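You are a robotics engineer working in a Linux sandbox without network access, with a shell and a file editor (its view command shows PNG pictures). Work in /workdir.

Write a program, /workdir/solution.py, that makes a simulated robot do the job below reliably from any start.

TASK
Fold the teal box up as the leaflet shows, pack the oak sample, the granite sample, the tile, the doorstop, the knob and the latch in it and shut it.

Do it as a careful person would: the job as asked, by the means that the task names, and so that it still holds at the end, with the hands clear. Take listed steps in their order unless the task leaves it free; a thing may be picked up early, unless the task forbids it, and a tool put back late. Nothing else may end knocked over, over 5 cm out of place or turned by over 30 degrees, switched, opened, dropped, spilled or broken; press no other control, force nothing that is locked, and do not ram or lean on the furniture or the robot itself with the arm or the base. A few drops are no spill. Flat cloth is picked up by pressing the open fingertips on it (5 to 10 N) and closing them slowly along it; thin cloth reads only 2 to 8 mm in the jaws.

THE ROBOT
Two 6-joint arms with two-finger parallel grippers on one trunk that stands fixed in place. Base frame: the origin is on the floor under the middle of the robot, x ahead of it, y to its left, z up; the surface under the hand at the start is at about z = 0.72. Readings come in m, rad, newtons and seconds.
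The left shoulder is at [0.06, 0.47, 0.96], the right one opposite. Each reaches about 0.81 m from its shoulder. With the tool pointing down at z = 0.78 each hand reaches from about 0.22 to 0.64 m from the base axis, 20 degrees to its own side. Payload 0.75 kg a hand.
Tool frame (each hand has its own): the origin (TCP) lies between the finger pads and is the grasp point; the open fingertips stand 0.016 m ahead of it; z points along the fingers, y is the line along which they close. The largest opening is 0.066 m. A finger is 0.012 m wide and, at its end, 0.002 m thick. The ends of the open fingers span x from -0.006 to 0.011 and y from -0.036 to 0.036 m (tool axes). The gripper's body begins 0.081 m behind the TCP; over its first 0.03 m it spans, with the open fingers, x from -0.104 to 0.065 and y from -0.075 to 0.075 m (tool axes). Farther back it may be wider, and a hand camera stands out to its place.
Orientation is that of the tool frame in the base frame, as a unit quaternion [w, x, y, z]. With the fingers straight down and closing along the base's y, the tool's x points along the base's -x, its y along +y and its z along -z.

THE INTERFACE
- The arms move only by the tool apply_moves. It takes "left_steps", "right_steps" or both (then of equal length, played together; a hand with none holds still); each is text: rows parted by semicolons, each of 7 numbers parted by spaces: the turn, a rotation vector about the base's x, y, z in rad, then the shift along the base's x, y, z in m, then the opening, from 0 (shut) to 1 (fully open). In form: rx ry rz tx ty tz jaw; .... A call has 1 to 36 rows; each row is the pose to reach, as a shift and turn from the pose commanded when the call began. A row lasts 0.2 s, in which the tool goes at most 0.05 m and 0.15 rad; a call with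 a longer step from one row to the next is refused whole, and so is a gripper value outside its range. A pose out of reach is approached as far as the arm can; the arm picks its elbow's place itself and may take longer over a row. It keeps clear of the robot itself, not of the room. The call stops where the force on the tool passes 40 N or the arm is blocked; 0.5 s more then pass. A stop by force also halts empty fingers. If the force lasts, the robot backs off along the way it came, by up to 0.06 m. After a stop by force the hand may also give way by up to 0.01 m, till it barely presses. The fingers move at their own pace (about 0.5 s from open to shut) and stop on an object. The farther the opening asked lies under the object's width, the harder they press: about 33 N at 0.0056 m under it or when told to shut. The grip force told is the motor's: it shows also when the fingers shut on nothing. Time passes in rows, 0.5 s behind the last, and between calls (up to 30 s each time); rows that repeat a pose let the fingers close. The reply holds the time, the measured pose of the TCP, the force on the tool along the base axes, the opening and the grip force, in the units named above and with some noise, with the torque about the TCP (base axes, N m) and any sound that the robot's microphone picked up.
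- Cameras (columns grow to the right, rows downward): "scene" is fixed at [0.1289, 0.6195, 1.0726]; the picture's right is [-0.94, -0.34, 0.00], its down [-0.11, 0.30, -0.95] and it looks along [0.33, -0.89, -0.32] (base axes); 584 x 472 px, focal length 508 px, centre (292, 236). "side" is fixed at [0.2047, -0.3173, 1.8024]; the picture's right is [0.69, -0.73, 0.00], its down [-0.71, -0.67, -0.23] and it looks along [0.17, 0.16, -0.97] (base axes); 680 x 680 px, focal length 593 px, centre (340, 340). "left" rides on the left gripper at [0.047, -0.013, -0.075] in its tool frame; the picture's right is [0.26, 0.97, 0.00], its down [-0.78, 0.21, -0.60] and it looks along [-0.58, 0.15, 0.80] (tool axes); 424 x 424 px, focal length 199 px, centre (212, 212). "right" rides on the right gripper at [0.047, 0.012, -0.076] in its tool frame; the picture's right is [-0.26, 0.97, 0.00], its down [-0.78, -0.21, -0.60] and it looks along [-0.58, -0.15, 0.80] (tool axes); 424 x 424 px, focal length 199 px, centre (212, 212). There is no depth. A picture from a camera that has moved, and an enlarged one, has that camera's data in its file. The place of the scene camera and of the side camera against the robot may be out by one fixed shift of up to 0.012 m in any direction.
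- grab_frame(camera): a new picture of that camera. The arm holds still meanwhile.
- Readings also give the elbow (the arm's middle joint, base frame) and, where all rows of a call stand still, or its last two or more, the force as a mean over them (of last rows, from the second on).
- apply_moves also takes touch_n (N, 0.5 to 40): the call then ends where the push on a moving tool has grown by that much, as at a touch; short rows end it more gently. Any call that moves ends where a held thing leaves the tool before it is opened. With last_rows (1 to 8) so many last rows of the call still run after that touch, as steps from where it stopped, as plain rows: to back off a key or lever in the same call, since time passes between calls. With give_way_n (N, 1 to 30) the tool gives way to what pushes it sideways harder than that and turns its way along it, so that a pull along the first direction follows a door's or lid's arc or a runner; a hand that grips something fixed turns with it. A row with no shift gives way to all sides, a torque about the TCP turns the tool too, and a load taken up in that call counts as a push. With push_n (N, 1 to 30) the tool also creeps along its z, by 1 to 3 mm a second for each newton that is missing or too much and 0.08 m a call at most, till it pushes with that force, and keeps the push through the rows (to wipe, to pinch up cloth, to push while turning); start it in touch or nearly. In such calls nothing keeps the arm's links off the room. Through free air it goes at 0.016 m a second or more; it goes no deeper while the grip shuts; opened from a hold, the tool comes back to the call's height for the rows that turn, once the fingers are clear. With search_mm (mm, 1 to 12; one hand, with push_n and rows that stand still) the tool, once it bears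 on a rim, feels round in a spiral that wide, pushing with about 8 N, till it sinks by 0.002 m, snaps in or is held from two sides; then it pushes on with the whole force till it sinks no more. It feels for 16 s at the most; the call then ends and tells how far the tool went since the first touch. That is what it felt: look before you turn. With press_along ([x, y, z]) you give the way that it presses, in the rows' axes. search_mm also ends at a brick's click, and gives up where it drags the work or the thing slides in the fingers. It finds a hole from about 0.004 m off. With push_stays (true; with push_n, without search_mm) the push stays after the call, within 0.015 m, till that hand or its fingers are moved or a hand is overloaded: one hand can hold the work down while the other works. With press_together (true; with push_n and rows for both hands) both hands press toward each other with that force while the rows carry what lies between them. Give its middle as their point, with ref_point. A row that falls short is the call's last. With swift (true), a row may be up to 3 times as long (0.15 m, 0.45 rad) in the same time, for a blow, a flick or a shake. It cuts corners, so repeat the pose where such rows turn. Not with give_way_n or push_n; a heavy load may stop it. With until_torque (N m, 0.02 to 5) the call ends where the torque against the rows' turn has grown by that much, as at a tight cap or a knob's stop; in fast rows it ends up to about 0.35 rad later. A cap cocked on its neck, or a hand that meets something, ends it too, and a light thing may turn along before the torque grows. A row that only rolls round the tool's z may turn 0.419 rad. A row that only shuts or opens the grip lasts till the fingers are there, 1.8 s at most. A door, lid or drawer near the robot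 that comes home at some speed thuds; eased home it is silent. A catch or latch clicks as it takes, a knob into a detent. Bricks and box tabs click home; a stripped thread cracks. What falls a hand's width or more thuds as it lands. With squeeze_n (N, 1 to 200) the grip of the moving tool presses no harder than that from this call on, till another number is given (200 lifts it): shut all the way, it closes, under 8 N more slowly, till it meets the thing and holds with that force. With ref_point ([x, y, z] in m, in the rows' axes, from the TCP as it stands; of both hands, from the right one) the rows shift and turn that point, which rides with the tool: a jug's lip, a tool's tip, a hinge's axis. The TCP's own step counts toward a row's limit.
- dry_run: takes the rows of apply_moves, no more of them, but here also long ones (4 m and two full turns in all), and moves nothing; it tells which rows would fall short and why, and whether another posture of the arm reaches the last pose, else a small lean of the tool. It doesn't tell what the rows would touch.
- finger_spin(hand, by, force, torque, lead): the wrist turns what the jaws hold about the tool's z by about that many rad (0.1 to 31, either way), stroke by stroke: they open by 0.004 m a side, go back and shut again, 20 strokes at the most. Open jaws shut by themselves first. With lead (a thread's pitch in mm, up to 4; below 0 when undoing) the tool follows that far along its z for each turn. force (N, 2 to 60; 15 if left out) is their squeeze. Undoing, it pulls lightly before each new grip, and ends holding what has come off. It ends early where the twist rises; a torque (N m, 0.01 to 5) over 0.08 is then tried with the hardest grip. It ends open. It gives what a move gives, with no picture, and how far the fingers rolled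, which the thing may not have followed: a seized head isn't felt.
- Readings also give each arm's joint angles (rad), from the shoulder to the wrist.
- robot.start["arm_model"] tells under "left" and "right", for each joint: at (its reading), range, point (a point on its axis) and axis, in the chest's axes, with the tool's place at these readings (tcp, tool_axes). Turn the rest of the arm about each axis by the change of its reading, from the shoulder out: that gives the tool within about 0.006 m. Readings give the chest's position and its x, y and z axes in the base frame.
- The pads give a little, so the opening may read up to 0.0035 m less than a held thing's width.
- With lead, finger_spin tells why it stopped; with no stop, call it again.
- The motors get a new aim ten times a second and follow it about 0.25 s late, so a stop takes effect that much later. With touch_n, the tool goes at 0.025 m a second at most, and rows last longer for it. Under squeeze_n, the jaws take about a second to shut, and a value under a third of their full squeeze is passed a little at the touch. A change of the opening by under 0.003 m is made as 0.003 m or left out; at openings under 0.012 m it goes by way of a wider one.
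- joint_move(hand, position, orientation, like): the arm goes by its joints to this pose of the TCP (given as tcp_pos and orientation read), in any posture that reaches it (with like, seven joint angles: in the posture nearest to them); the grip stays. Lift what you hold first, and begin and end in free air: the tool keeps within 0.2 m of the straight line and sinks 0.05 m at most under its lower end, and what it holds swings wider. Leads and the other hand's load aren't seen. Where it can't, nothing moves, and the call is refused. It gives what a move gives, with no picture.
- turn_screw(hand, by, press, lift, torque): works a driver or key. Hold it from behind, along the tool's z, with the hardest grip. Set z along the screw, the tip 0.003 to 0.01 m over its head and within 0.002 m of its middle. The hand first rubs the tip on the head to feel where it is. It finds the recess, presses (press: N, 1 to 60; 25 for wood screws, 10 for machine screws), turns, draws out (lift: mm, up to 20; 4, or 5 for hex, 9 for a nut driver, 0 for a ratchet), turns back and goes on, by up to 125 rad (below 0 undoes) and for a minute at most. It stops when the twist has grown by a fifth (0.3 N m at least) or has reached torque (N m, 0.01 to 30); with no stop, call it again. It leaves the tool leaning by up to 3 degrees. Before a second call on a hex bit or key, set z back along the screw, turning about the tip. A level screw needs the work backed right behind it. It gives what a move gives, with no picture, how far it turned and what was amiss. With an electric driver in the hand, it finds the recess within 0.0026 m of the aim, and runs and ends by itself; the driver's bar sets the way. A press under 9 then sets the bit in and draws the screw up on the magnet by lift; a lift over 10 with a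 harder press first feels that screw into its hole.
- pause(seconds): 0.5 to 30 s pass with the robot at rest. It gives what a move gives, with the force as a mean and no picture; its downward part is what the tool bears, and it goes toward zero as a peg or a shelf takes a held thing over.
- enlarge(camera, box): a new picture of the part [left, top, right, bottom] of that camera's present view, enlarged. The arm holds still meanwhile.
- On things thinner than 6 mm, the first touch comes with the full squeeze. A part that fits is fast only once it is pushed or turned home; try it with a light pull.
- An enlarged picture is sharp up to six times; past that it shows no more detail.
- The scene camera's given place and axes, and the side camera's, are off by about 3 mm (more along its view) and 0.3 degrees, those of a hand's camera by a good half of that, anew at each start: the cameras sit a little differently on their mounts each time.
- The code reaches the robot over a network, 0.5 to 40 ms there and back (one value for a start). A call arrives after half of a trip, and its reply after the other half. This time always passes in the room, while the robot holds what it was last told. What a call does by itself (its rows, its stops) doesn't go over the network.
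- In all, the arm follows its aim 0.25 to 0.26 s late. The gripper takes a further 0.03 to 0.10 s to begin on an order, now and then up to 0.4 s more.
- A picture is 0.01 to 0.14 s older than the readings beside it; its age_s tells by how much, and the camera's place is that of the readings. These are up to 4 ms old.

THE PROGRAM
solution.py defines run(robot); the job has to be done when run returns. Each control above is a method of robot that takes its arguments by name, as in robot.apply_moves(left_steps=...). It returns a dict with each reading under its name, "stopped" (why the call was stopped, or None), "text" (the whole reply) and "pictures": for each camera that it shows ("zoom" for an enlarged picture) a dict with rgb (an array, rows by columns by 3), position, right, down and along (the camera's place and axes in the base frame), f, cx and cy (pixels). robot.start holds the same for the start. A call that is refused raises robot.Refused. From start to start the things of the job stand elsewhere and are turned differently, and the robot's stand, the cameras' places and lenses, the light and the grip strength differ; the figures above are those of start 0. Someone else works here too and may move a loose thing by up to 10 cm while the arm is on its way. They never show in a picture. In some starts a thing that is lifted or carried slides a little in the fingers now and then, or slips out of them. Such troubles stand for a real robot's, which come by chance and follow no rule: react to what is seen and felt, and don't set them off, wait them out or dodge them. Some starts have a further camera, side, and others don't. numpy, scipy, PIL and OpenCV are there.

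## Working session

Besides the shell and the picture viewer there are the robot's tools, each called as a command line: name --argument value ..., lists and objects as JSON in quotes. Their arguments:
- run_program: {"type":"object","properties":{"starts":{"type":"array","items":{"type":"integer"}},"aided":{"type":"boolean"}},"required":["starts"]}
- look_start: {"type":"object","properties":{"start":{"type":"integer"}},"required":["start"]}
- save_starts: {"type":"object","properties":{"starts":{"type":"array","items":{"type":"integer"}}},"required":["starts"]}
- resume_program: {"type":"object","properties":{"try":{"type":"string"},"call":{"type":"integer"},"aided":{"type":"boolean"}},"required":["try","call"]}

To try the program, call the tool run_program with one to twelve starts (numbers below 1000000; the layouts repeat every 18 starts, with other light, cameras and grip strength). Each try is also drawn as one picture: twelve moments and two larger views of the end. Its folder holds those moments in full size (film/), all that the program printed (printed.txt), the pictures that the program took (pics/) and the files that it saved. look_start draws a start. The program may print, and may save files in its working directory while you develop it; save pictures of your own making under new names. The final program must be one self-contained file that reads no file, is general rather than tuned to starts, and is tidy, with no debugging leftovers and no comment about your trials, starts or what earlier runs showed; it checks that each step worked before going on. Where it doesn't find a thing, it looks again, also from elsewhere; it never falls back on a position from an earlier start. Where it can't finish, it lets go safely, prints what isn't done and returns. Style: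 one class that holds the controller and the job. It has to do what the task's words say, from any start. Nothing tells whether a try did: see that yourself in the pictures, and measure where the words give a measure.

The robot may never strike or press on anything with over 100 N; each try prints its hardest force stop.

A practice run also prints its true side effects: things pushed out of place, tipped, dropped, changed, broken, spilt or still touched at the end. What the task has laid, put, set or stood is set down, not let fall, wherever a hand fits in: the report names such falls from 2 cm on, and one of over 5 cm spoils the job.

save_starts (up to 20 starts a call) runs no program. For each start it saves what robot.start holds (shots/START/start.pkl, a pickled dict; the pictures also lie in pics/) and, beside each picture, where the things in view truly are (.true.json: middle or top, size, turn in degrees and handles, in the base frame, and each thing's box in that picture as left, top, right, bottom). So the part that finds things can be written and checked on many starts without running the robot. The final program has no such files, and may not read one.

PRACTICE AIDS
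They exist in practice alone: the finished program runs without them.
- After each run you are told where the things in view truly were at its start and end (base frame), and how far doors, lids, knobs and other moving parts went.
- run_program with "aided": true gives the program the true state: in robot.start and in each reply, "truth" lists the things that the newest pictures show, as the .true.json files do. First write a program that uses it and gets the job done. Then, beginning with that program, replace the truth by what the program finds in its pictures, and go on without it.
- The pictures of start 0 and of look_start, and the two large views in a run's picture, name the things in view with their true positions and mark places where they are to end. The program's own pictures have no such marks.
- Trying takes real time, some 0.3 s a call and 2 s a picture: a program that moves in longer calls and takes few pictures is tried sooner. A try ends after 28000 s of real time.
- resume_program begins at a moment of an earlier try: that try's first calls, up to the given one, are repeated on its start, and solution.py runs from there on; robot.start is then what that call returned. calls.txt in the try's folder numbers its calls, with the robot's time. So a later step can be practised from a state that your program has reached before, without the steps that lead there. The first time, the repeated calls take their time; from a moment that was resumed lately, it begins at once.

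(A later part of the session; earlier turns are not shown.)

run_program --starts '[3,1]' --aided true

```text
start 3: the program ran to its end; ended at 1657 s after 880 calls; force stops 3, the hardest at 40 N; side effects: none; picture: runs/058_start3/film.png
truly, at the start (base frame, m): teal box middle [0.367, -0.092, 0.721], turned -158.0 degrees; oak sample middle [0.277, 0.293, 0.729], turned 31.0 degrees; teal box inside top [0.368, -0.094, 0.723], turned -158.0 degrees; granite sample middle [0.437, 0.394, 0.729], turned -49.0 degrees; tile middle [0.593, 0.184, 0.729], turned 82.0 degrees; doorstop middle [0.347, 0.387, 0.731], turned 165.0 degrees; knob middle [0.327, 0.209, 0.731], turned -171.0 degrees; latch middle [0.418, 0.268, 0.73], turned 136.0 degrees; teal box front wall middle [0.319, 0.024, 0.721], turned to -0.0 degrees (shut 90.0, open 0.0); teal box wall top middle [0.308, 0.05, 0.721], turned to -0.0 degrees (shut 90.0, open 0.0); teal box right front ear middle [0.207, -0.021, 0.721], turned to -0.0 degrees (shut 90.0, open 0.0); teal box inner wall middle [0.298, 0.075, 0.721], turned to 0.0 degrees (shut 90.0, open 0.0); teal box right side middle [0.255, -0.139, 0.721], turned to 0.0 degrees (shut 90.0, open 0.0); teal box left front ear middle [0.43, 0.072, 0.721], turned to -0.0 degrees (shut 90.0, open 0.0); teal box left side middle [0.479, -0.046, 0.721], turned to 0.0 degrees (shut 90.0, open 0.0); teal box back wall middle [0.415, -0.209, 0.721], turned to -0.0 degrees (shut 90.0, open 0.0)
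truly, at the end (base frame, m): teal box middle [0.328, 0.024, 0.721], turned -151.0 degrees; oak sample middle [0.343, 0.089, 0.732], turned -59.0 degrees; teal box inside top [0.329, 0.023, 0.723], turned -151.0 degrees; granite sample middle [0.263, 0.035, 0.732], turned -60.0 degrees; tile middle [0.314, -0.053, 0.732], turned 121.0 degrees; doorstop middle [0.402, -0.002, 0.734], turned -62.0 degrees; knob middle [0.374, 0.044, 0.734], turned 13.0 degrees; latch middle [0.332, 0.022, 0.733], turned -58.0 degrees; teal box lid flap middle [0.469, -0.226, 0.882], turned to 74.9 degrees (shut 90.0, open 0.0); teal box right lid wing middle [0.348, -0.208, 0.819], turned to 74.5 degrees (shut 90.0, open 0.0); teal box lid middle [0.437, -0.169, 0.802], turned to 15.9 degrees (shut 90.0, open 0.0); teal box left front ear middle [0.339, 0.143, 0.746], turned to 89.6 degrees (shut 90.0, open 0.0); teal box wall top middle [0.28, 0.11, 0.771], turned to 88.3 degrees (shut 90.0, open 0.0); teal box left lid wing middle [0.514, -0.114, 0.819], turned to 83.1 degrees (shut 90.0, open 0.0); teal box front wall middle [0.278, 0.113, 0.746], turned to 89.4 degrees (shut 90.0, open 0.0); teal box inner wall middle [0.281, 0.107, 0.747], turned to 90.9 degrees (shut 90.0, open 0.0)
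truly, parts that move: teal box front wall turns from 90 (shut) to 0 (open) degrees: -0 at the start, -0.9 to 91.3 on the way, 89.4 at the end; teal box wall top turns from 90 (shut) to 0 (open) degrees: -0 at the start, -0.1 to 101.6 on the way, 88.3 at the end; teal box right front ear turns from 90 (shut) to 0 (open) degrees: -0 at the start, -5.3 to 156.2 on the way, 89.6 at the end; teal box inner wall turns from 90 (shut) to 0 (open) degrees: 0 at the start, 0 to 109.1 on the way, 90.9 at the end; teal box right side turns from 90 (shut) to 0 (open) degrees: 0 at the start, -0.2 to 138.1 on the way, 91.6 at the end; teal box left front ear turns from 90 (shut) to 0 (open) degrees: -0 at the start, -6.1 to 156.8 on the way, 89.6 at the end; teal box left side turns from 90 (shut) to 0 (open) degrees: 0 at the start, -0.3 to 138.6 on the way, 89.1 at the end; teal box back wall turns from 90 (shut) to 0 (open) degrees: -0 at the start, -0.8 to 90.8 on the way, 23.5 at the end
left hand met something on its way
643 pack  tile:l[-4 -6 1] (654 err[-9 -1 0] rim 81/90 inner 98/90 be+ 97/90 a[0.96 0.96]) things tile[-10 -3 2] | 
661 pack  tile:l[-4 -4 0] w41.4 (685 err[-9 -3 -0] rim 81/90 inner 98/90 be+ 98/90 a[0.98 0.98]) | 
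685 bend_wing w+ w4.0 (703 err[-9 -1 -0] rim 81/90 inner 98/90 be+ 98/90 a[0.94 0.95]) | back 22 w+ 83 tuck -8
703 bend_wing w- w3.0 (719 err[-8 0 -1] rim 81/90 inner 98/90 be+ 98/90 a[0.99 0.98]) | w- 84
719 bend_tuck  w2.1 (734 err[-8 0 -1] rim 81/90 inner 98/90 be+ 98/90 a[0.98 0.98]) | tuck 75
swing lid did not work: stopped in row 4 (right hand): the force on the tool passed its limit at 40 N (the readings are from after the stop); the commanded pose is now the measured one
734 swing_lid  w2.1 >[340 -80 24] (751 err[-10 -1 -0] rim 81/90 inner 98/90 be+ 98/90 a[0.96 0.96]) (761 err[-8 1 -1] rim 81/89 inner 98/90 a[0.52 0.98]) | back 32 be- 95 w- 77 lid 15 be+ 95
bend wing did not work: the right hand met something on its way
761 bend_wing w+ (772 err[-10 0 0] rim 81/89 inner 98/90 a[0.97 0.97]) | back 26
bend wing did not work: the right hand holds 0.0 mm
772 bend_wing w- w2.1 >[340 0 24] (787 err[-10 -1 -0] rim 81/89 inner 98/90 a[0.97 0.97]) w0.0 (799 err[-8 -2 0] rim 81/89 inner 98/90 a[0.97 0.97]) | back 20
bend wing did not work: the right hand holds 0.0 mm
799 bend_wing w- w0.0 (812 err[-9 -3 -0] rim 81/89 inner 98/90 a[0.97 0.97]) | back 15
bend wing did not work: the right hand holds 0.0 mm
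812 bend_wing w- w0.0 (823 err[-6 -6 -0] rim 81/89 inner 98/90 back 30/18 lid 4/15 w+ 95/83 tuck 93/75 a[0.91 0.91 0.91 0.91]) | back 18
swing lid did not work: stopped in row 4 (right hand): the force on the tool passed its limit at 40 N (the readings are from after the stop); the commanded pose is now the measured one
823 swing_lid  w2.1 >[350 -60 32] (841 err[-9 -1 -0] rim 81/89 inner 98/90 fe+ 81/90 be+ 108/94 a[0.91 0.91 0.91 0.99]) (852 err[-6 1 0] rim 81/88 inner 98/90 fe+ 81/90 back 20/29 be+ 108/95 a[0.56 0.97]) | back 29
bend wing did not work: the right hand met something on its way
852 bend_wing w+ w2.2 >[340 0 24] (869 err[-9 -2 -0] rim 81/88 inner 98/91 fe+ 81/90 be+ 108/95 a[0.97 0.97]) (878 err[-10 -2 0] rim 81/88 inner 98/91 fe+ 81/90 be+ 108/95 a[0.99 0.99]) | back 24
Not done (bend wing keeps failing): the box is not shut; not packed: nothing.
END calls 880 t 1657 cpu 135 {'oak ': '45 50 12', 'gran': '-52 41 12', 'tile': '-50 -61 12', 'door': '52 -59 14', 'knob': '50 -5 14', 'latc': '3 -4 13'}

start 1: the program ran to its end; ended at 1113 s after 625 calls; force stops 0; side effects: sb knob on the floor; sb knob was dropped, not set down; picture: runs/058_start1/film.png
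truly, at the start (base frame, m): teal box middle [0.466, -0.304, 0.721], turned 163.0 degrees; oak sample middle [0.311, -0.078, 0.729], turned 119.0 degrees; teal box inside top [0.465, -0.305, 0.723], turned 163.0 degrees; granite sample middle [0.558, 0.08, 0.729], turned 3.0 degrees; tile middle [0.412, 0.08, 0.729], turned -104.0 degrees; doorstop middle [0.423, -0.055, 0.731], turned -2.0 degrees; knob middle [0.254, 0.062, 0.731], turned -50.0 degrees; latch middle [0.524, -0.024, 0.73], turned 71.0 degrees; teal box right side middle [0.35, -0.268, 0.721], turned to 0.0 degrees (shut 90.0, open 0.0); teal box right front ear middle [0.388, -0.146, 0.721], turned to -0.0 degrees (shut 90.0, open 0.0); teal box front wall middle [0.503, -0.183, 0.721], turned to -0.0 degrees (shut 90.0, open 0.0); teal box back wall middle [0.429, -0.424, 0.721], turned to -0.0 degrees (shut 90.0, open 0.0); teal box inner wall middle [0.519, -0.13, 0.721], turned to 0.0 degrees (shut 90.0, open 0.0); teal box right back ear middle [0.313, -0.388, 0.721], turned to 0.0 degrees (shut 90.0, open 0.0); teal box wall top middle [0.511, -0.156, 0.721], turned to -0.0 degrees (shut 90.0, open 0.0); teal box left side middle [0.582, -0.339, 0.721], turned to 0.0 degrees (shut 90.0, open 0.0)
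truly, at the end (base frame, m): teal box middle [0.33, -0.124, 0.721], turned -180.0 degrees; oak sample middle [0.278, -0.073, 0.732], turned 89.0 degrees; teal box inside top [0.33, -0.126, 0.723], turned -180.0 degrees; granite sample middle [0.558, 0.08, 0.729], turned 3.0 degrees; tile middle [0.377, -0.078, 0.732], turned 90.0 degrees; doorstop middle [0.362, 0.161, 0.731], turned -102.0 degrees; knob middle [-0.132, 0.919, 0.015], turned -141.0 degrees; latch middle [0.327, -0.128, 0.733], turned 90.0 degrees; teal box lid flap middle [0.33, -0.467, 0.824], turned to 0.0 degrees (shut 90.0, open 0.0); teal box lid middle [0.33, -0.359, 0.779], turned to -1.7 degrees (shut 90.0, open 0.0); teal box right lid wing middle [0.218, -0.363, 0.78], turned to 0.5 degrees (shut 90.0, open 0.0); teal box left lid wing middle [0.441, -0.363, 0.78], turned to 0.3 degrees (shut 90.0, open 0.0); teal box back wall middle [0.33, -0.248, 0.732], turned to 24.4 degrees (shut 90.0, open 0.0); teal box right back ear middle [0.26, -0.222, 0.747], turned to 90.2 degrees (shut 90.0, open 0.0); teal box left back ear middle [0.399, -0.222, 0.747], turned to 89.7 degrees (shut 90.0, open 0.0); teal box right side middle [0.232, -0.124, 0.746], turned to 88.7 degrees (shut 90.0, open 0.0)
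truly, parts that move: teal box right side turns from 90 (shut) to 0 (open) degrees: 0 at the start, -0.1 to 139 on the way, 88.7 at the end; teal box right front ear turns from 90 (shut) to 0 (open) degrees: -0 at the start, -7.4 to 152.8 on the way, 89.6 at the end; teal box front wall turns from 90 (shut) to 0 (open) degrees: -0 at the start, -0.3 to 90.6 on the way, 89.5 at the end; teal box back wall turns from 90 (shut) to 0 (open) degrees: -0 at the start, -0.7 to 24.4 on the way, 24.4 at the end; teal box inner wall turns from 90 (shut) to 0 (open) degrees: 0 at the start, 0 to 110 on the way, 98.4 at the end; teal box right back ear turns from 90 (shut) to 0 (open) degrees: 0 at the start, -6.8 to 157.7 on the way, 90.2 at the end; teal box wall top turns from 90 (shut) to 0 (open) degrees: -0 at the start, -0.1 to 102.9 on the way, 80.6 at the end; teal box left side turns from 90 (shut) to 0 (open) degrees: 0 at the start, -0.1 to 139.3 on the way, 88.7 at the end
44 ready [464 -303 -17] err[-1.5 0.6 -0.0] leaflet[650 -267]  things oak [-3 -2 1] gran[3 -3 0] tile[-1 -1 1] door[-1 -3] knob[-1 -1] latc[4 -4 -1]
44 tip_ear fe- w58.5 | fe- 20
62 raise_side fe- w42.4 >[460 -320 0] | s- 28
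78 stand_side s- w3.9 | s- 82 fe- 1
95 tip_ear be+ w60.1 | be+ 20
114 raise_side be+ w42.4 >[430 -340 -24] | s+ 28
132 stand_side s+ w3.4 | s+ 82 be+ 0
turn ears did not work: the box is not where it was
148 turn_ears fe-,be- w1.8 >[420 -320 24] w1.8 | fe- 86
190 turn_ears be- w1.8 | be- 90
216 turn_ears fe+,be+ w1.8 w1.8 | fe+ 90 be+ 90
255 start_front  w1.8 >[410 -340 16] w1.8 | front 26
286 raise_front  w5.2 w3.9 | front 44
306 curl_rim  w2.1 | front 35 rim 58
roll in did not work: stopped in row 3 (left hand): the held thing left the tool; the commanded pose is now the measured one
322 roll_in  knob:l[3 -0] w30.7 door:l[-2 -2] w42.4 oak :l[-1 -2 1] w41.1 things oak [-1 0 1] gran[2 -3 0] tile[0 0 1] door[0 0] knob[1 1] latc[3 -3 1] | 
383 roll_in  oak :l[-1 -2 2] w41.1 w1.8 >[330 -120 0] w14.8 w16.1 w8.8 w8.8 <click, click> | s- 89 front 90 inner 98 rim 81 s+ 89
461 start_back  w8.3 (475 err[-3 0 0]  a[0.98 0.98]) | back 24
475 pack  oak :l[0 0 1] w41.1 | 
pack did not work: stopped in row 3 (right hand): the held thing left the tool; the commanded pose is now the measured one
495 pack  knob:r[-3 -2] w30.2 <thud> <thud> things gran[2 -1 0] tile[-1 0 0] door[0 0] knob[493 -469] latc[2 0 1] | 
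546 pack  tile:l[0 -3 -0] w41.3 | 
566 pack  latc:r[-2 1 0] w19.2 | 
pack did not work: the doorstop is not where it was
584 pack  (594 err[-3 0 0]  a[0.98 0.98]) things gran[2 -2 0] door[0 0] | 
Not done (not to be seen: knob): the box is not shut; not packed: granite sample, doorstop, knob.
END calls 625 t 1113 cpu 73 {'oak ': '-52 51 12', 'tile': '47 46 12', 'latc': '-3 -4 13'}
```

View /workdir/runs/058_start3/film.png

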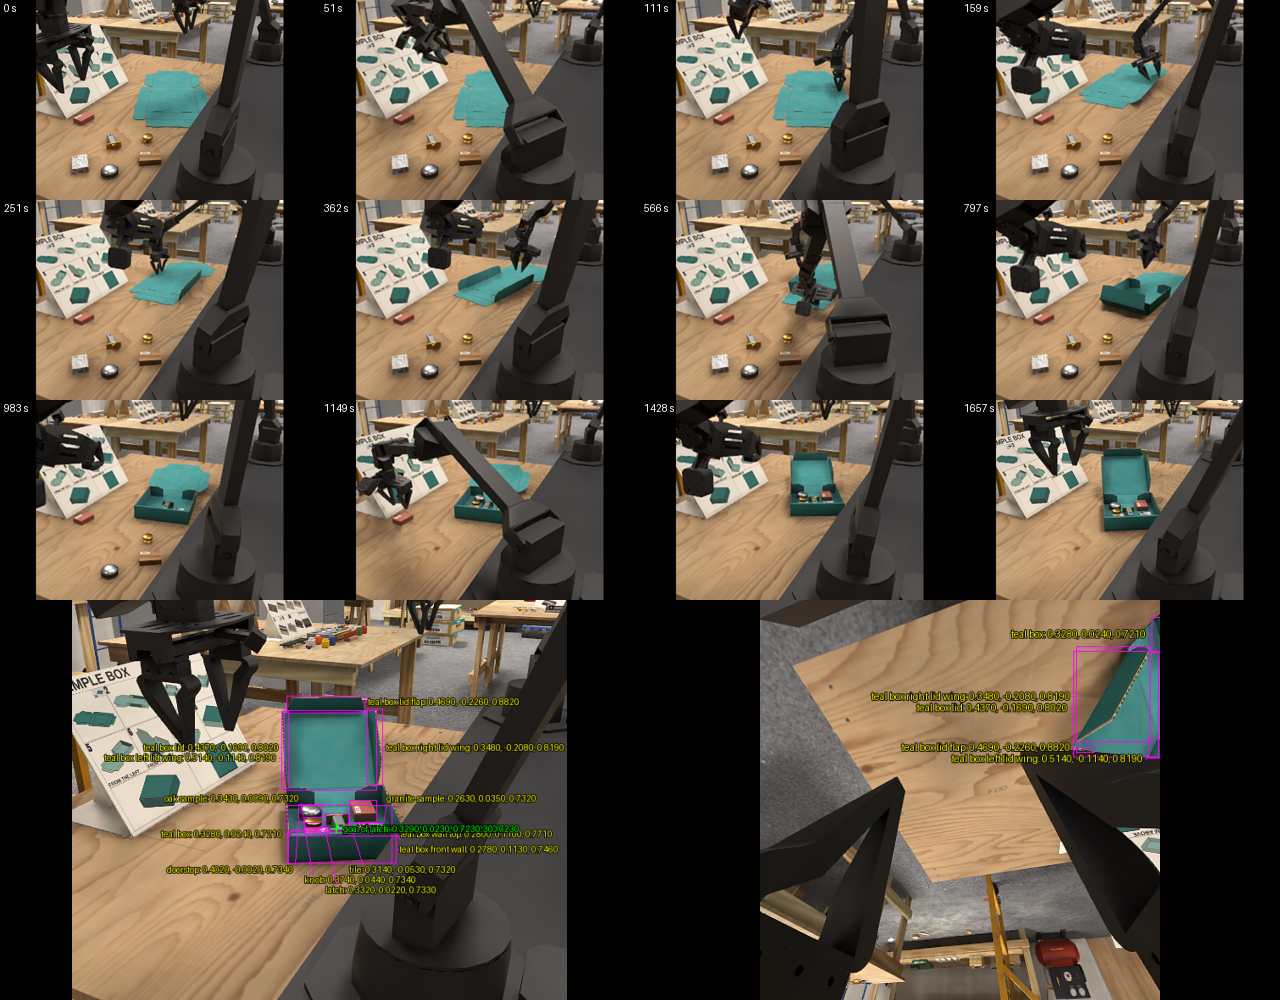

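```bash
cd /workdir/dev && cat fl; cat ../runs/058_start3/printed.txt | cut -c1-260 | head -40; awk '/== 734/,/== 772/' ../runs/058_start3/full.txt | cut -c1-220
```

```text
#!/bin/bash
# fl [run] from to : lines of full.txt between two step call numbers (or step names)
R=$(ls -d /workdir/runs/$1* | tail -1); sed -n "/== .*$2/,/== .*$3/p" $R/full.txt | cut -c1-${4:-170} | sed 's/^ *//'
42 ready [358 -93 22] err[-9.1 -1.2 0.2] leaflet[634 -2]  things oak [-6 0 3] gran[-7 1 1] tile[-12 -1 9] door[-6 0] knob[-8 -1] latc[-7 1 1]
42 tip_ear be- w55.9 (61 err[-9 -3 0]  a[0.99 0.99]) | be- 20
61 raise_side be- w42.4 >[460 -220 0] (78 err[-10 -1 -0]  a[0.99 0.99]) | s- 28
78 stand_side s- w13.7 (93 err[-10 -1 0]  a[0.99 0.99]) | s- 82 be- 3
93 tip_ear be+ w1.9 >[430 -260 0] (110 err[-10 -1 -0]  a[0.99 0.99]) w53.2 (130 err[-11 -1 -0]  a[1.00 1.00]) | be+ 21
130 raise_side be+ w42.4 >[400 -260 -16] (147 err[-11 -1 -1]  a[0.93 0.93]) | s+ 26
147 stand_side s+ w15.1 (163 err[-10 -1 -0]  a[0.93 0.93 0.93 0.93]) | s+ 82 be+ 2
163 turn_ears fe-,be- w1.9 >[400 -220 0] (179 err[-10 -1 -0]  a[0.99 0.99]) w1.9 w1.9 (218 err[-10 -1 -1]  a[0.98 0.98]) | fe- 90 be- 91
218 turn_ears fe+,be+ w1.9 >[380 -240 0] (232 err[-10 -2 0]  a[0.99 0.99]) w1.9 w2.1 (270 err[-10 -1 0]  a[0.99 0.99]) | fe+ 89 s+ 76 be+ 90
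270 start_front  w1.9 (286 err[-10 -1 -1]  a[0.99 0.99]) | front 24 fe- 83
286 raise_front  w1.9 >[350 -300 8] (302 err[-10 -1 -0]  a[0.99 0.99]) w5.8 w3.2 (321 err[-10 0 -0]  a[0.94 0.94]) | front 39
321 curl_rim  w1.9 >[340 -320 8] (337 err[-10 -1 -1]  a[0.94 0.94]) w2.2 (351 err[-10 -1 -0]  a[0.97 0.82]) | front 33 rim 53
roll in did not work: stopped in row 3 (left hand): the force on the tool passed its limit at 40 N (the readings are from after the stop); the commanded pose is now the measured one
351 roll_in  w1.9 >[340 -100 -8] (366 err[-10 -1 -0]  a[0.89 0.89 0.89 0.87]) (392 err[-9 -1 -1] rim 68/59 inner 29/1 a[0.96 0.97]) | front 50 rim 59 fe- 94 fe+ 94 s+ 83
392 roll_in  w8.5 w8.5 w8.4 (431 err[-10 -2 -0]  a[0.99 0.99]) | front 90 rim 79 fe- 90 inner 100 s- 89 fe+ 90 s+ 89
431 lock_front  <click, click> (447 err[-10 -1 -0] rim 81/91 inner 98/88 a[0.99 0.99]) | rim 91 inner 88
447 start_back  w8.7 (463 err[-10 -2 -0] rim 81/90 inner 98/90 a[0.98 0.98]) | back 16
463 pack  gran:l[-9 -3 0] w41.5 | lid -4
482 pack  latc:l[-7 -1 -1] w19.2 | 
502 pack  w1.9 >[350 -20 8] (521 err[-10 -2 0] rim 81/90 inner 98/90 a[0.98 0.98]) knob:l[-6 -2] w29.1 | 
542 pack  oak :l[-7 -1 1] w41.1 | 
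561 pack  door:l[-9 -6] w41.8 | 
pack did not work: the left hand met something on its way
580 pack  tile:l[-5 -6 0] w41.4 (605 err[-9 -1 0] rim 81/90 inner 98/90 a[0.96 0.96]) things tile[-11 -4 3] | 
pack did not work: the left hand met something on its way
612 pack  tile:l[-5 -4 -0] w41.3 (636 err[-9 -2 -0] rim 81/90 inner 98/90 a[0.98 0.98]) things tile[-11 -1 6] | 
pack did not work: the left hand met something on its way
643 pack  tile:l[-4 -6 1] (654 err[-9 -1 0] rim 81/90 inner 98/90 be+ 97/90 a[0.96 0.96]) things tile[-10 -3 2] | 
661 pack  tile:l[-4 -4 0] w41.4 (685 err[-9 -3 -0] rim 81/90 inner 98/90 be+ 98/90 a[0.98 0.98]) | 
685 bend_wing w+ w4.0 (703 err[-9 -1 -0] rim 81/90 inner 98/90 be+ 98/90 a[0.94 0.95]) | back 22 w+ 83 tuck -8
703 bend_wing w- w3.0 (719 err[-8 0 -1] rim 81/90 inner 98/90 be+ 98/90 a[0.99 0.98]) | w- 84
719 bend_tuck  w2.1 (734 err[-8 0 -1] rim 81/90 inner 98/90 be+ 98/90 a[0.98 0.98]) | tuck 75
swing lid did not work: stopped in row 4 (right hand): the force on the tool passed its limit at 40 N (the readings are from after the stop); the commanded pose is now the measured one
734 swing_lid  w2.1 >[340 -80 24] (751 err[-10 -1 -0] rim 81/90 inner 98/90 be+ 98/90 a[0.96 0.96]) (761 err[-8 1 -1] rim 81/89 inner 98/90 a[0.52 0.98]) | back 32 be- 95 w- 77 lid 15 be+ 95
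bend wing did not work: the right hand met something on its way
761 bend_wing w+ (772 err[-10 0 0] rim 81/89 inner 98/90 a[0.97 0.97]) | back 26
bend wing did not work: the right hand holds 0.0 mm
772 bend_wing w- w2.1 >[340 0 24] (787 err[-10 -1 -0] rim 81/89 inner 98/90 a[0.97 0.97]) w0.0 (799 err[-8 -2 0] rim 81/89 inner 98/90 a[0.97 0.97]) | back 20
bend wing did not work: the right hand holds 0.0 mm
799 bend_wing w- w0.0 (812 err[-9 -3 -0] rim 81/89 inner 98/90 a[0.97 0.97]) | back 15
== 734 swing_lid 
   737 glance by[-1.9 -0.2 0.0] err[-10.4 -0.6 -0.6] rim 81/90 fe- 86/90 inner 98/90 back 18/22 be- 94/91 lid 3/-1 be+ 98/90
    740 r move w26.0 e[1 1 1] F[1 0 -3] box[10 -1 1 0] 
    741 r jaws 0 w2.1 e[1 1 2] F[0 1 0] box[10 -1 1 0] s- 91
    742 r move w2.1 e[1 1 2] F[1 1 -0] box[10 -1 1 0] 
    743 r move w2.1 e[0 2 -0] F[4 5 -0] box[-1 -42 16 0] back 21
    744 r move w2.1 e[0 1 0] F[-1 1 5] box[10 0 2 0] 
    745 r jaws 22 w22.1 e[2 -3 -1] F[-1 -1 2] box[10 0 2 0] 
    746 r move w22.1 e[1 -2 -0] F[-1 -1 -3] box[10 0 2 0] 
   751 survey at[339 -77 26] by[-1 3 2] err[-9.6 -0.6 -0.2] agree[0.96 0.96] rim 81/90 fe- 86/90 inner 98/90 back 18/21 be- 95/91 lid 2/-1 be+ 98/90 w+ 81/83
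   754 glance by[-0.0 0.0 0.0] err[-9.6 -0.6 -0.2] rim 81/90 fe- 86/90 inner 98/90 back 18/21 be- 95/91 lid 3/-2 be+ 98/90 w+ 81/83
   STOP stopped in row 4 (right hand): the force on the tool passed its limit at 40 N (the readings are from after the stop); the commanded pose is now the measured one
    756 r move w0.0 e[0 0 0] F[5 1 -0] box[32 33 0 0] rim 89 s- 89 back 91 w- 77 lid 41
swing lid did not work: stopped in row 4 (right hand): the force on the tool passed its limit at 40 N (the readings are from after the stop); the commanded pose is now the measured one
    757 r move w0.0 e[3 -3 12] F[0 1 -3] box[32 33 0 0] back 82 be- 95 lid 30 be+ 95
   761 survey at[346 -32 25] by[7 44 -1] err[-7.6 0.7 -0.9] agree[0.52 0.98] rim 81/89 fe- 85/90 inner 98/90 s- 93/89 fe+ 86/90 back 26/32 w- 74/77 lid 19/15 be+ 98/95 w+ 78/83
734 swing_lid  w2.1 >[340 -80 24] (751 err[-10 -1 -0] rim 81/90 inner 98/90 be+ 98/90 a[0.96 0.96]) (761 err[-8 1 -1] rim 81/89 inner 98/90 a[0.52 0.98]) | back 32 be- 95 w- 77 lid 15 be+ 95
== 761 bend_wing w+
   764 glance by[-1.4 1.4 0.3] err[-9.0 2.1 -0.7] rim 81/89 fe- 85/90 inner 98/90 s- 92/89 fe+ 86/90 back 29/32 w- 74/77 lid 18/15 be+ 98/95
    765 r move w33.9 e[1 -8 4] F[9 -4 0] box[-5 30 3 0] back 23 lid 21 tuck 92
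bend wing did not work: the right hand met something on its way
    766 r move w34.0 e[-2 -5 -2] F[-10 3 1] box[-5 30 3 0] back 26 lid 16 tuck 75
   772 survey at[318 -6 28] by[-27 25 3] err[-9.9 -0.1 0.1] agree[0.97 0.97] rim 81/89 fe- 85/90 inner 98/90 s- 93/89 fe+ 85/90 back 23/26 be+ 98/95 w+ 79/83
761 bend_wing w+ (772 err[-10 0 0] rim 81/89 inner 98/90 a[0.97 0.97]) | back 26
== 772 bend_wing w-
```

```bash
cd /workdir/dev; grep -n -E "^ *(75[2-7])\b" ../runs/058_start3/calls.txt | cut -c1-400; ls ../runs/058_start3 | head; ls old | head -50
```

```text
752:752 1432.1 s apply_moves
753:753 1434.0 s apply_moves
754:754 1434.0 s grab_frame
755:755 1441.8 s apply_moves
756:756 1443.3 s apply_moves
757:757 1444.7 s apply_moves
calls.txt
film
film.png
full.txt
log.pkl
pics
printed.txt
solution.py
state_130.txt
state_147.txt
arm.py
c.py
cal_005_start24.pkl
cal_005_start6.pkl
dv.py
e1.py
e10.py
e11.py
e12.py
e13.py
e14.py
e15.py
e16.py
e17.py
e18.py
e19.py
e2.py
e20.py
e21.py
e22.py
e23.py
e24.py
e25.py
e26.py
e27.py
e28.py
e29.py
e3.py
e30.py
e4.py
e5.py
e6.py
e7.py
e8.py
e9.py
fitfr.py
fitk.py
g.py
hing.py
items.py
j.py
kin0.py
l.py
lay.py
lib0.py
lib1.py
off.py
p.py
st6.py
t10.py
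```

```bash
cd /workdir/dev && ./fl 058_start3 "580 pack" "685 bend" 200 | head -70; ./fl 058_start3 "351 roll" "392 roll" 200 | head -40
```

```text
== 580 pack 
584 spot tile by[7.3 -4.4 -8.5] err[-4.9 -5.8 0.2]
587 l move w65.7 e[-1 0 -3] F[-10 7 1] box[10 0 0 0] 
590 l move w65.7 e[-1 -1 2] F[8 -6 -3] box[10 0 0 0] 
591 l jaws 0 w41.4 e[0 -2 7] F[-2 1 -1] box[10 0 0 0] 
592 l move w41.4 e[0 0 4] F[1 0 -4] box[10 0 0 0] 
594 glance by[0.0 0.0 0.0] err[-9.7 -1.4 0.0] rim 81/90 fe- 86/90 inner 98/90 be- 94/91 be+ 96/90
595 l move w41.4 e[-4 4 -8] F[1 -2 1] box[10 0 0 0] 
598 l move w41.4 e[3 1 2] F[3 -1 11] box[10 0 0 0] 
pack did not work: the left hand met something on its way
599 l jaws 57 w57.4 e[4 1 0] F[-2 2 8] box[10 0 0 0] 
600 l move w57.4 e[-2 3 2] F[6 -5 -3] box[10 0 0 0] 
605 survey at[350 -25 10] by[0 0 -0] err[-9.2 -1.4 0.0] agree[0.96 0.96] rim 81/90 fe- 86/90 inner 98/90 be- 94/91 be+ 96/90
580 pack  tile:l[-5 -6 0] w41.4 (605 err[-9 -1 0] rim 81/90 inner 98/90 a[0.96 0.96]) things tile[-11 -4 3] | 
== 612 pack 
615 spot tile by[5.2 -0.5 -3.0] err[-5.4 -4.3 -0.1]
618 l move w66.0 e[2 0 1] F[-4 3 2] box[9 0 0 0] 
621 l move w65.8 e[0 1 -0] F[-9 6 5] box[9 0 0 0] 
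622 l jaws 0 w41.3 e[1 1 0] F[-10 6 7] box[9 0 0 0] 
623 l move w41.4 e[0 1 3] F[0 0 -5] box[9 0 0 0] 
625 glance by[0.0 0.0 0.0] err[-9.2 -1.4 0.0] rim 81/90 fe- 86/90 inner 98/90 be- 94/91 be+ 96/90
626 l move w41.4 e[-3 6 -11] F[0 -3 1] box[9 0 0 0] 
629 l move w41.4 e[1 3 2] F[-6 4 15] box[9 0 0 0] 
pack did not work: the left hand met something on its way
630 l jaws 57 w57.8 e[2 2 -1] F[-1 1 12] box[9 0 0 0] 
631 l move w57.4 e[-2 3 3] F[10 -8 -2] box[9 0 0 0] 
636 survey at[350 -26 10] by[0 -1 -0] err[-9.0 -2.4 -0.1] agree[0.98 0.98] rim 81/90 fe- 86/90 inner 98/90 be- 94/91 be+ 97/90
612 pack  tile:l[-5 -4 -0] w41.3 (636 err[-9 -2 -0] rim 81/90 inner 98/90 a[0.98 0.98]) things tile[-11 -1 6] | 
== 643 pack 
646 spot tile by[7.4 -4.7 -4.9] err[-4.1 -6.1 0.8]
648 l move w66.0 e[5 -3 10] F[9 -7 -2] box[9 1 0 0] 
pack did not work: the left hand met something on its way
649 l move w66.0 e[5 -1 13] F[12 -8 -2] box[9 1 0 0] 
654 survey at[350 -25 10] by[0 2 0] err[-9.0 -0.8 0.0] agree[0.96 0.96] rim 81/90 fe- 86/90 inner 98/90 be- 94/91 be+ 97/90
643 pack  tile:l[-4 -6 1] (654 err[-9 -1 0] rim 81/90 inner 98/90 be+ 97/90 a[0.96 0.96]) things tile[-10 -3 2] | 
== 661 pack 
664 spot tile by[5.6 -0.4 -1.7] err[-4.4 -3.7 0.3]
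667 l move w66.0 e[-1 1 -1] F[-9 8 1] box[9 -1 0 0] 
670 l move w66.0 e[-1 1 1] F[-3 2 -2] box[9 -1 0 0] 
671 l jaws 0 w41.4 e[-1 0 3] F[-3 2 0] box[9 -1 0 0] 
672 l move w41.4 e[0 2 1] F[0 0 -4] box[9 -1 0 0] 
674 glance by[0.0 0.0 0.0] err[-9.0 -0.8 0.0] rim 81/90 fe- 86/90 inner 98/90 be- 94/91 be+ 97/90
677 l move w41.4 e[-1 0 -0] F[3 -12 -4] box[9 -1 0 0] 
678 l move w41.4 e[1 -1 4] F[-1 9 8] box[9 -1 0 0] 
679 l jaws 50 w50.4 e[3 -1 2] F[0 3 6] box[5 -1 0 0] 
680 l move w50.4 e[2 0 3] F[0 -1 -4] box[5 -1 0 0] 
685 survey at[346 -28 10] by[-4 -3 -0] err[-9.4 -2.6 -0.2] agree[0.98 0.98] rim 81/90 fe- 86/90 inner 98/90 be- 94/91 be+ 98/90
661 pack  tile:l[-4 -4 0] w41.4 (685 err[-9 -3 -0] rim 81/90 inner 98/90 be+ 98/90 a[0.98 0.98]) | 
== 685 bend_wing w+
== 351 roll_in 
354 glance by[0.5 0.3 0.2] err[-9.8 -0.4 -0.3] be- 94/91 be+ 94/90
355 r move w26.0 e[-1 0 -0] F[1 0 1] box[10 -1 0 0] 
356 r jaws 0 w1.9 e[-3 0 -2] F[-4 -1 3] box[8 -2 0 0] 
357 r move w1.9 e[-3 0 -2] F[-4 -1 2] box[8 -2 0 0] 
358 r move w1.9 e[-1 1 -1] F[-6 -4 1] box[41 217 -16 0] 
359 r move w1.9 e[-1 1 -1] F[-3 -2 2] box[9 1 1 0] 
360 r jaws 22 w22.1 e[-1 1 -2] F[-4 -5 1] box[9 1 1 0] 
361 r move w22.1 e[0 -1 -1] F[0 1 -4] box[9 1 1 0] 
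366 survey at[339 -101 -7] by[-1 -1 1] err[-9.7 -1.3 -0.0] agree[0.89 0.89 0.89 0.87] be- 94/91 be+ 94/90
371 r move w0.0 e[-1 -1 0] F[2 4 -5] box[9 2 0 0] 
372 r move w0.0 e[0 0 1] F[-4 -5 10] box[10 4 0 0] 
373 r move w0.0 e[1 0 1] F[-3 -5 18] box[10 4 0 0] 
376 glance by[2.0 0.5 0.3] err[-8.7 -1.8 0.3] front 36/33 be- 94/91 be+ 94/90
377 l move w49.5 e[3 2 -1] F[-4 4 3] box[8 3 0 0] front 64 rim 74
378 l move w50.1 e[4 4 -0] F[-5 8 3] box[8 3 0 0] front 80 rim 61 fe- 88
379 l move w47.4 e[4 0 2] F[-3 4 3] box[8 3 0 0] front 89 rim 70 fe- 101 inner 4 fe+ 108
380 l move w46.9 e[4 2 3] F[-6 8 10] box[8 3 0 0] front 91 rim 85 fe- 106 inner 10 fe+ 115
381 l move w42.3 e[6 -1 17] F[-11 18 26] box[8 3 0 0] inner 12
STOP stopped in row 3 (left hand): the force on the tool passed its limit at 40 N (the readings are from after the stop); the commanded pose is now the measured one
382 l move w40.2 e[0 0 0] F[3 -4 5] box[10 2 0 0] rim 88 inner 8
roll in did not work: stopped in row 3 (left hand): the force on the tool passed its limit at 40 N (the readings are from after the stop); the commanded pose is now the measured one
383 l move w39.3 e[5 -3 10] F[1 -1 -3] box[11 -10 0 0] front 50 rim 59 inner 1 s+ 83
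385 r move w0.0 e[2 2 4] F[3 3 -4] box[11 -11 0 0] 
392 survey at[342 -114 -8] by[1 -14 -1] err[-8.7 -1.4 -0.6] agree[0.96 0.97] rim 68/59 fe- 87/94 inner 29/1 be- 94/91 be+ 95/90
351 roll_in  w1.9 >[340 -100 -8] (366 err[-10 -1 -0]  a[0.89 0.89 0.89 0.87]) (392 err[-9 -1 -1] rim 68/59 inner 29/1 a[0.96 0.97]) | front 50 rim 59 fe- 94 fe+ 94 s+ 83
== 392 roll_in 
```

```bash
cd /workdir/dev && ./fl 058_start1 "322 roll" "383 roll" 170 | grep -v glance | sed -n 1,45p; ./fl 058_start1 "495 pack" "546 pack" 170 | head -20;  ./fl 058_start1 "584 pack" "xxx" 170 | head -8; ./fl 058_start1 "148 turn" "190 turn" 170 | grep -E "glance|work"; cat show.py
```

```text
== 322 roll_in 
326 spot knob by[4.0 0.4 0.0] err[2.5 -0.2 50.0]
329 l move w53.8 e[1 -1 2] F[0 -7 -3] box[0 -2 0 0] 
331 l move w53.8 e[0 0 1] F[2 -6 -4] box[0 -2 0 0] 
332 l jaws 0 w30.7 e[-1 2 2] F[2 -5 0] box[0 -2 0 0] 
333 l move w30.7 e[-1 -1 1] F[0 0 -4] box[0 -2 0 0] 
335 l move w30.7 e[0 0 -1] F[1 -1 1] box[0 -2 0 0] 
336 l move w30.7 e[0 -1 1] F[-2 5 6] box[0 -2 0 0] 
337 l jaws 39 w39.5 e[0 -2 1] F[1 -3 -1] box[0 -2 0 0] 
338 l move w39.5 e[1 0 3] F[0 0 -4] box[0 -2 0 0] 
342 spot doorstop by[-0.5 1.0 0.0] err[-1.6 -2.1 2.0]
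345 l move w65.5 e[3 -2 7] F[1 -3 -3] box[0 -2 0 0] 
348 l move w65.5 e[0 -1 2] F[3 -8 -5] box[0 -2 0 0] 
349 l move w65.8 e[0 -1 2] F[-3 8 11] box[0 -2 0 0] 
350 l jaws 0 w42.4 e[-3 -3 1] F[-2 3 10] box[0 -2 0 0] 
351 l move w42.4 e[0 -4 2] F[2 -4 -4] box[0 -2 0 0] 
355 l move w42.4 e[1 -2 2] F[4 -5 -5] box[0 -2 0 0] 
356 l move w42.4 e[0 0 1] F[-4 9 8] box[0 -2 0 0] 
357 l jaws 51 w51.5 e[0 0 1] F[-1 0 -0] box[0 -2 0 0] 
358 l move w51.5 e[0 -3 2] F[0 0 -3] box[0 -2 0 0] 
362 spot oak sample by[1.6 -0.3 0.2] err[-1.2 -2.0 1.2]
365 l move w66.0 e[1 -2 6] F[0 -1 -4] box[0 -2 0 0] 
366 l move w66.0 e[1 0 0] F[-1 8 2] box[0 -2 0 0] 
367 l jaws 0 w41.1 e[1 -2 0] F[-1 11 2] box[0 -2 0 0] 
STOP stopped in row 3 (left hand): the held thing left the tool; the commanded pose is now the measured one
368 l move w0.0 e[0 0 0] F[-1 5 -0] box[0 -2 0 0] 
roll in did not work: stopped in row 3 (left hand): the held thing left the tool; the commanded pose is now the measured one
369 l move w0.0 e[-1 -6 20] F[1 -4 -3] box[0 -2 0 0] 
376 survey at[412 -352 15] by[1 0 0] err[0.8 2.1 0.4] agree[0.92 0.99] fe- 91/88 inner 6/1 rim 53/58
322 roll_in  knob:l[3 -0] w30.7 door:l[-2 -2] w42.4 oak :l[-1 -2 1] w41.1 things oak [-1 0 1] gran[2 -3 0] tile[0 0 1] door[0 0] knob[1 1] latc[3 -3 1] | 
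== 383 roll_in 
== 495 pack 
500 spot knob by[-3.7 -3.3 0.0] err[-3.0 -2.0 49.0]
503 r move w66.0 e[0 2 3] F[0 0 -3] box[1 1 0 0] 
506 r move w66.0 e[-1 -1 -1] F[1 3 2] box[1 1 0 0] 
507 r jaws 0 w30.2 e[-2 -3 -3] F[-2 -3 2] box[1 1 0 0] 
! heard: thud
STOP stopped in row 3 (right hand): the held thing left the tool; the commanded pose is now the measured one
508 r move w0.0 e[0 0 0] F[-2 -7 0] box[1 1 0 0] 
pack did not work: stopped in row 3 (right hand): the held thing left the tool; the commanded pose is now the measured one
! heard: thud
509 r move w0.0 e[2 8 19] F[3 8 -1] box[1 1 0 0] 
516 survey at[325 -125 0] by[-1 1 0] err[-2.6 -0.7 0.4] agree[0.98 0.98] be+ 92/90
495 pack  knob:r[-3 -2] w30.2 <thud> <thud> things gran[2 -1 0] tile[-1 0 0] door[0 0] knob[493 -469] latc[2 0 1] | 
== 546 pack 
== 584 pack 
pack did not work: the doorstop is not where it was
589 r move w66.0 e[1 -3 2] F[3 8 -4] box[5 1 0 0] 
594 survey at[327 -124 0] by[2 0 -0] err[-3.0 -0.4 0.0] agree[0.98 0.98] be+ 92/90
584 pack  (594 err[-3 0 0]  a[0.98 0.98]) things gran[2 -2 0] door[0 0] | 
Not done (not to be seen: knob): the box is not shut; not packed: granite sample, doorstop, knob.
END calls 625 t 1113 cpu 73 {'oak ': '-52 51 12', 'tile': '47 46 12', 'latc': '-3 -4 13'}
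151 glance by[0.6 -0.6 -0.1] err[-1.0 1.5 0.2] 
172 glance by[0.0 0.3 -0.1] err[-4.7 7.6 0.3] 
183 glance by[0.0 0.0 0.0] err[10.3 9.6 5.3] fe- 89/86
turn ears did not work: the box is not where it was
"""show.py run call [call..]: the views with the state that was believed just after"""
exec(open('/workdir/dev/o.py').read())
R=glob.glob('/workdir/runs/%s*'%sys.argv[1])[0]; L=pickle.load(open(R+'/log.pkl','rb')); rec=[r for r in L['rec'] if 'n' in r]
pics=sorted(f for f in glob.glob(R+'/pics/*.png') if '/000_' not in f)
def getview(n):
    i=[r['n'] for r in rec].index(n); r=rec[i]; v=make_view(loadpic(pics[i+len(pics)-len(rec)]),r['hand'],r['q']); set_camera(v,r['state'][ERRORS[r['hand']]]); return v,r
def true_state(r):
    s=r['state'].copy(); s[PLACE]=r['tplace']; s[BENDS]=[r['tb'].get(n,0) for n in NAMES]; return s
if __name__=='__main__' and len(sys.argv)>2:
    ims=[]
    for a in sys.argv[2:]:
        v,r=getview(int(a.rstrip('t'))); s=true_state(r) if a[-1]=='t' else r['state']
        ims.append(draw(v,s,1.4*424/v.image.shape[0],a+' %s %.2f %d'%(r['by'],*agreement([v],state_frames(s)))))
    grid(ims,3,'/tmp/a.png')
```

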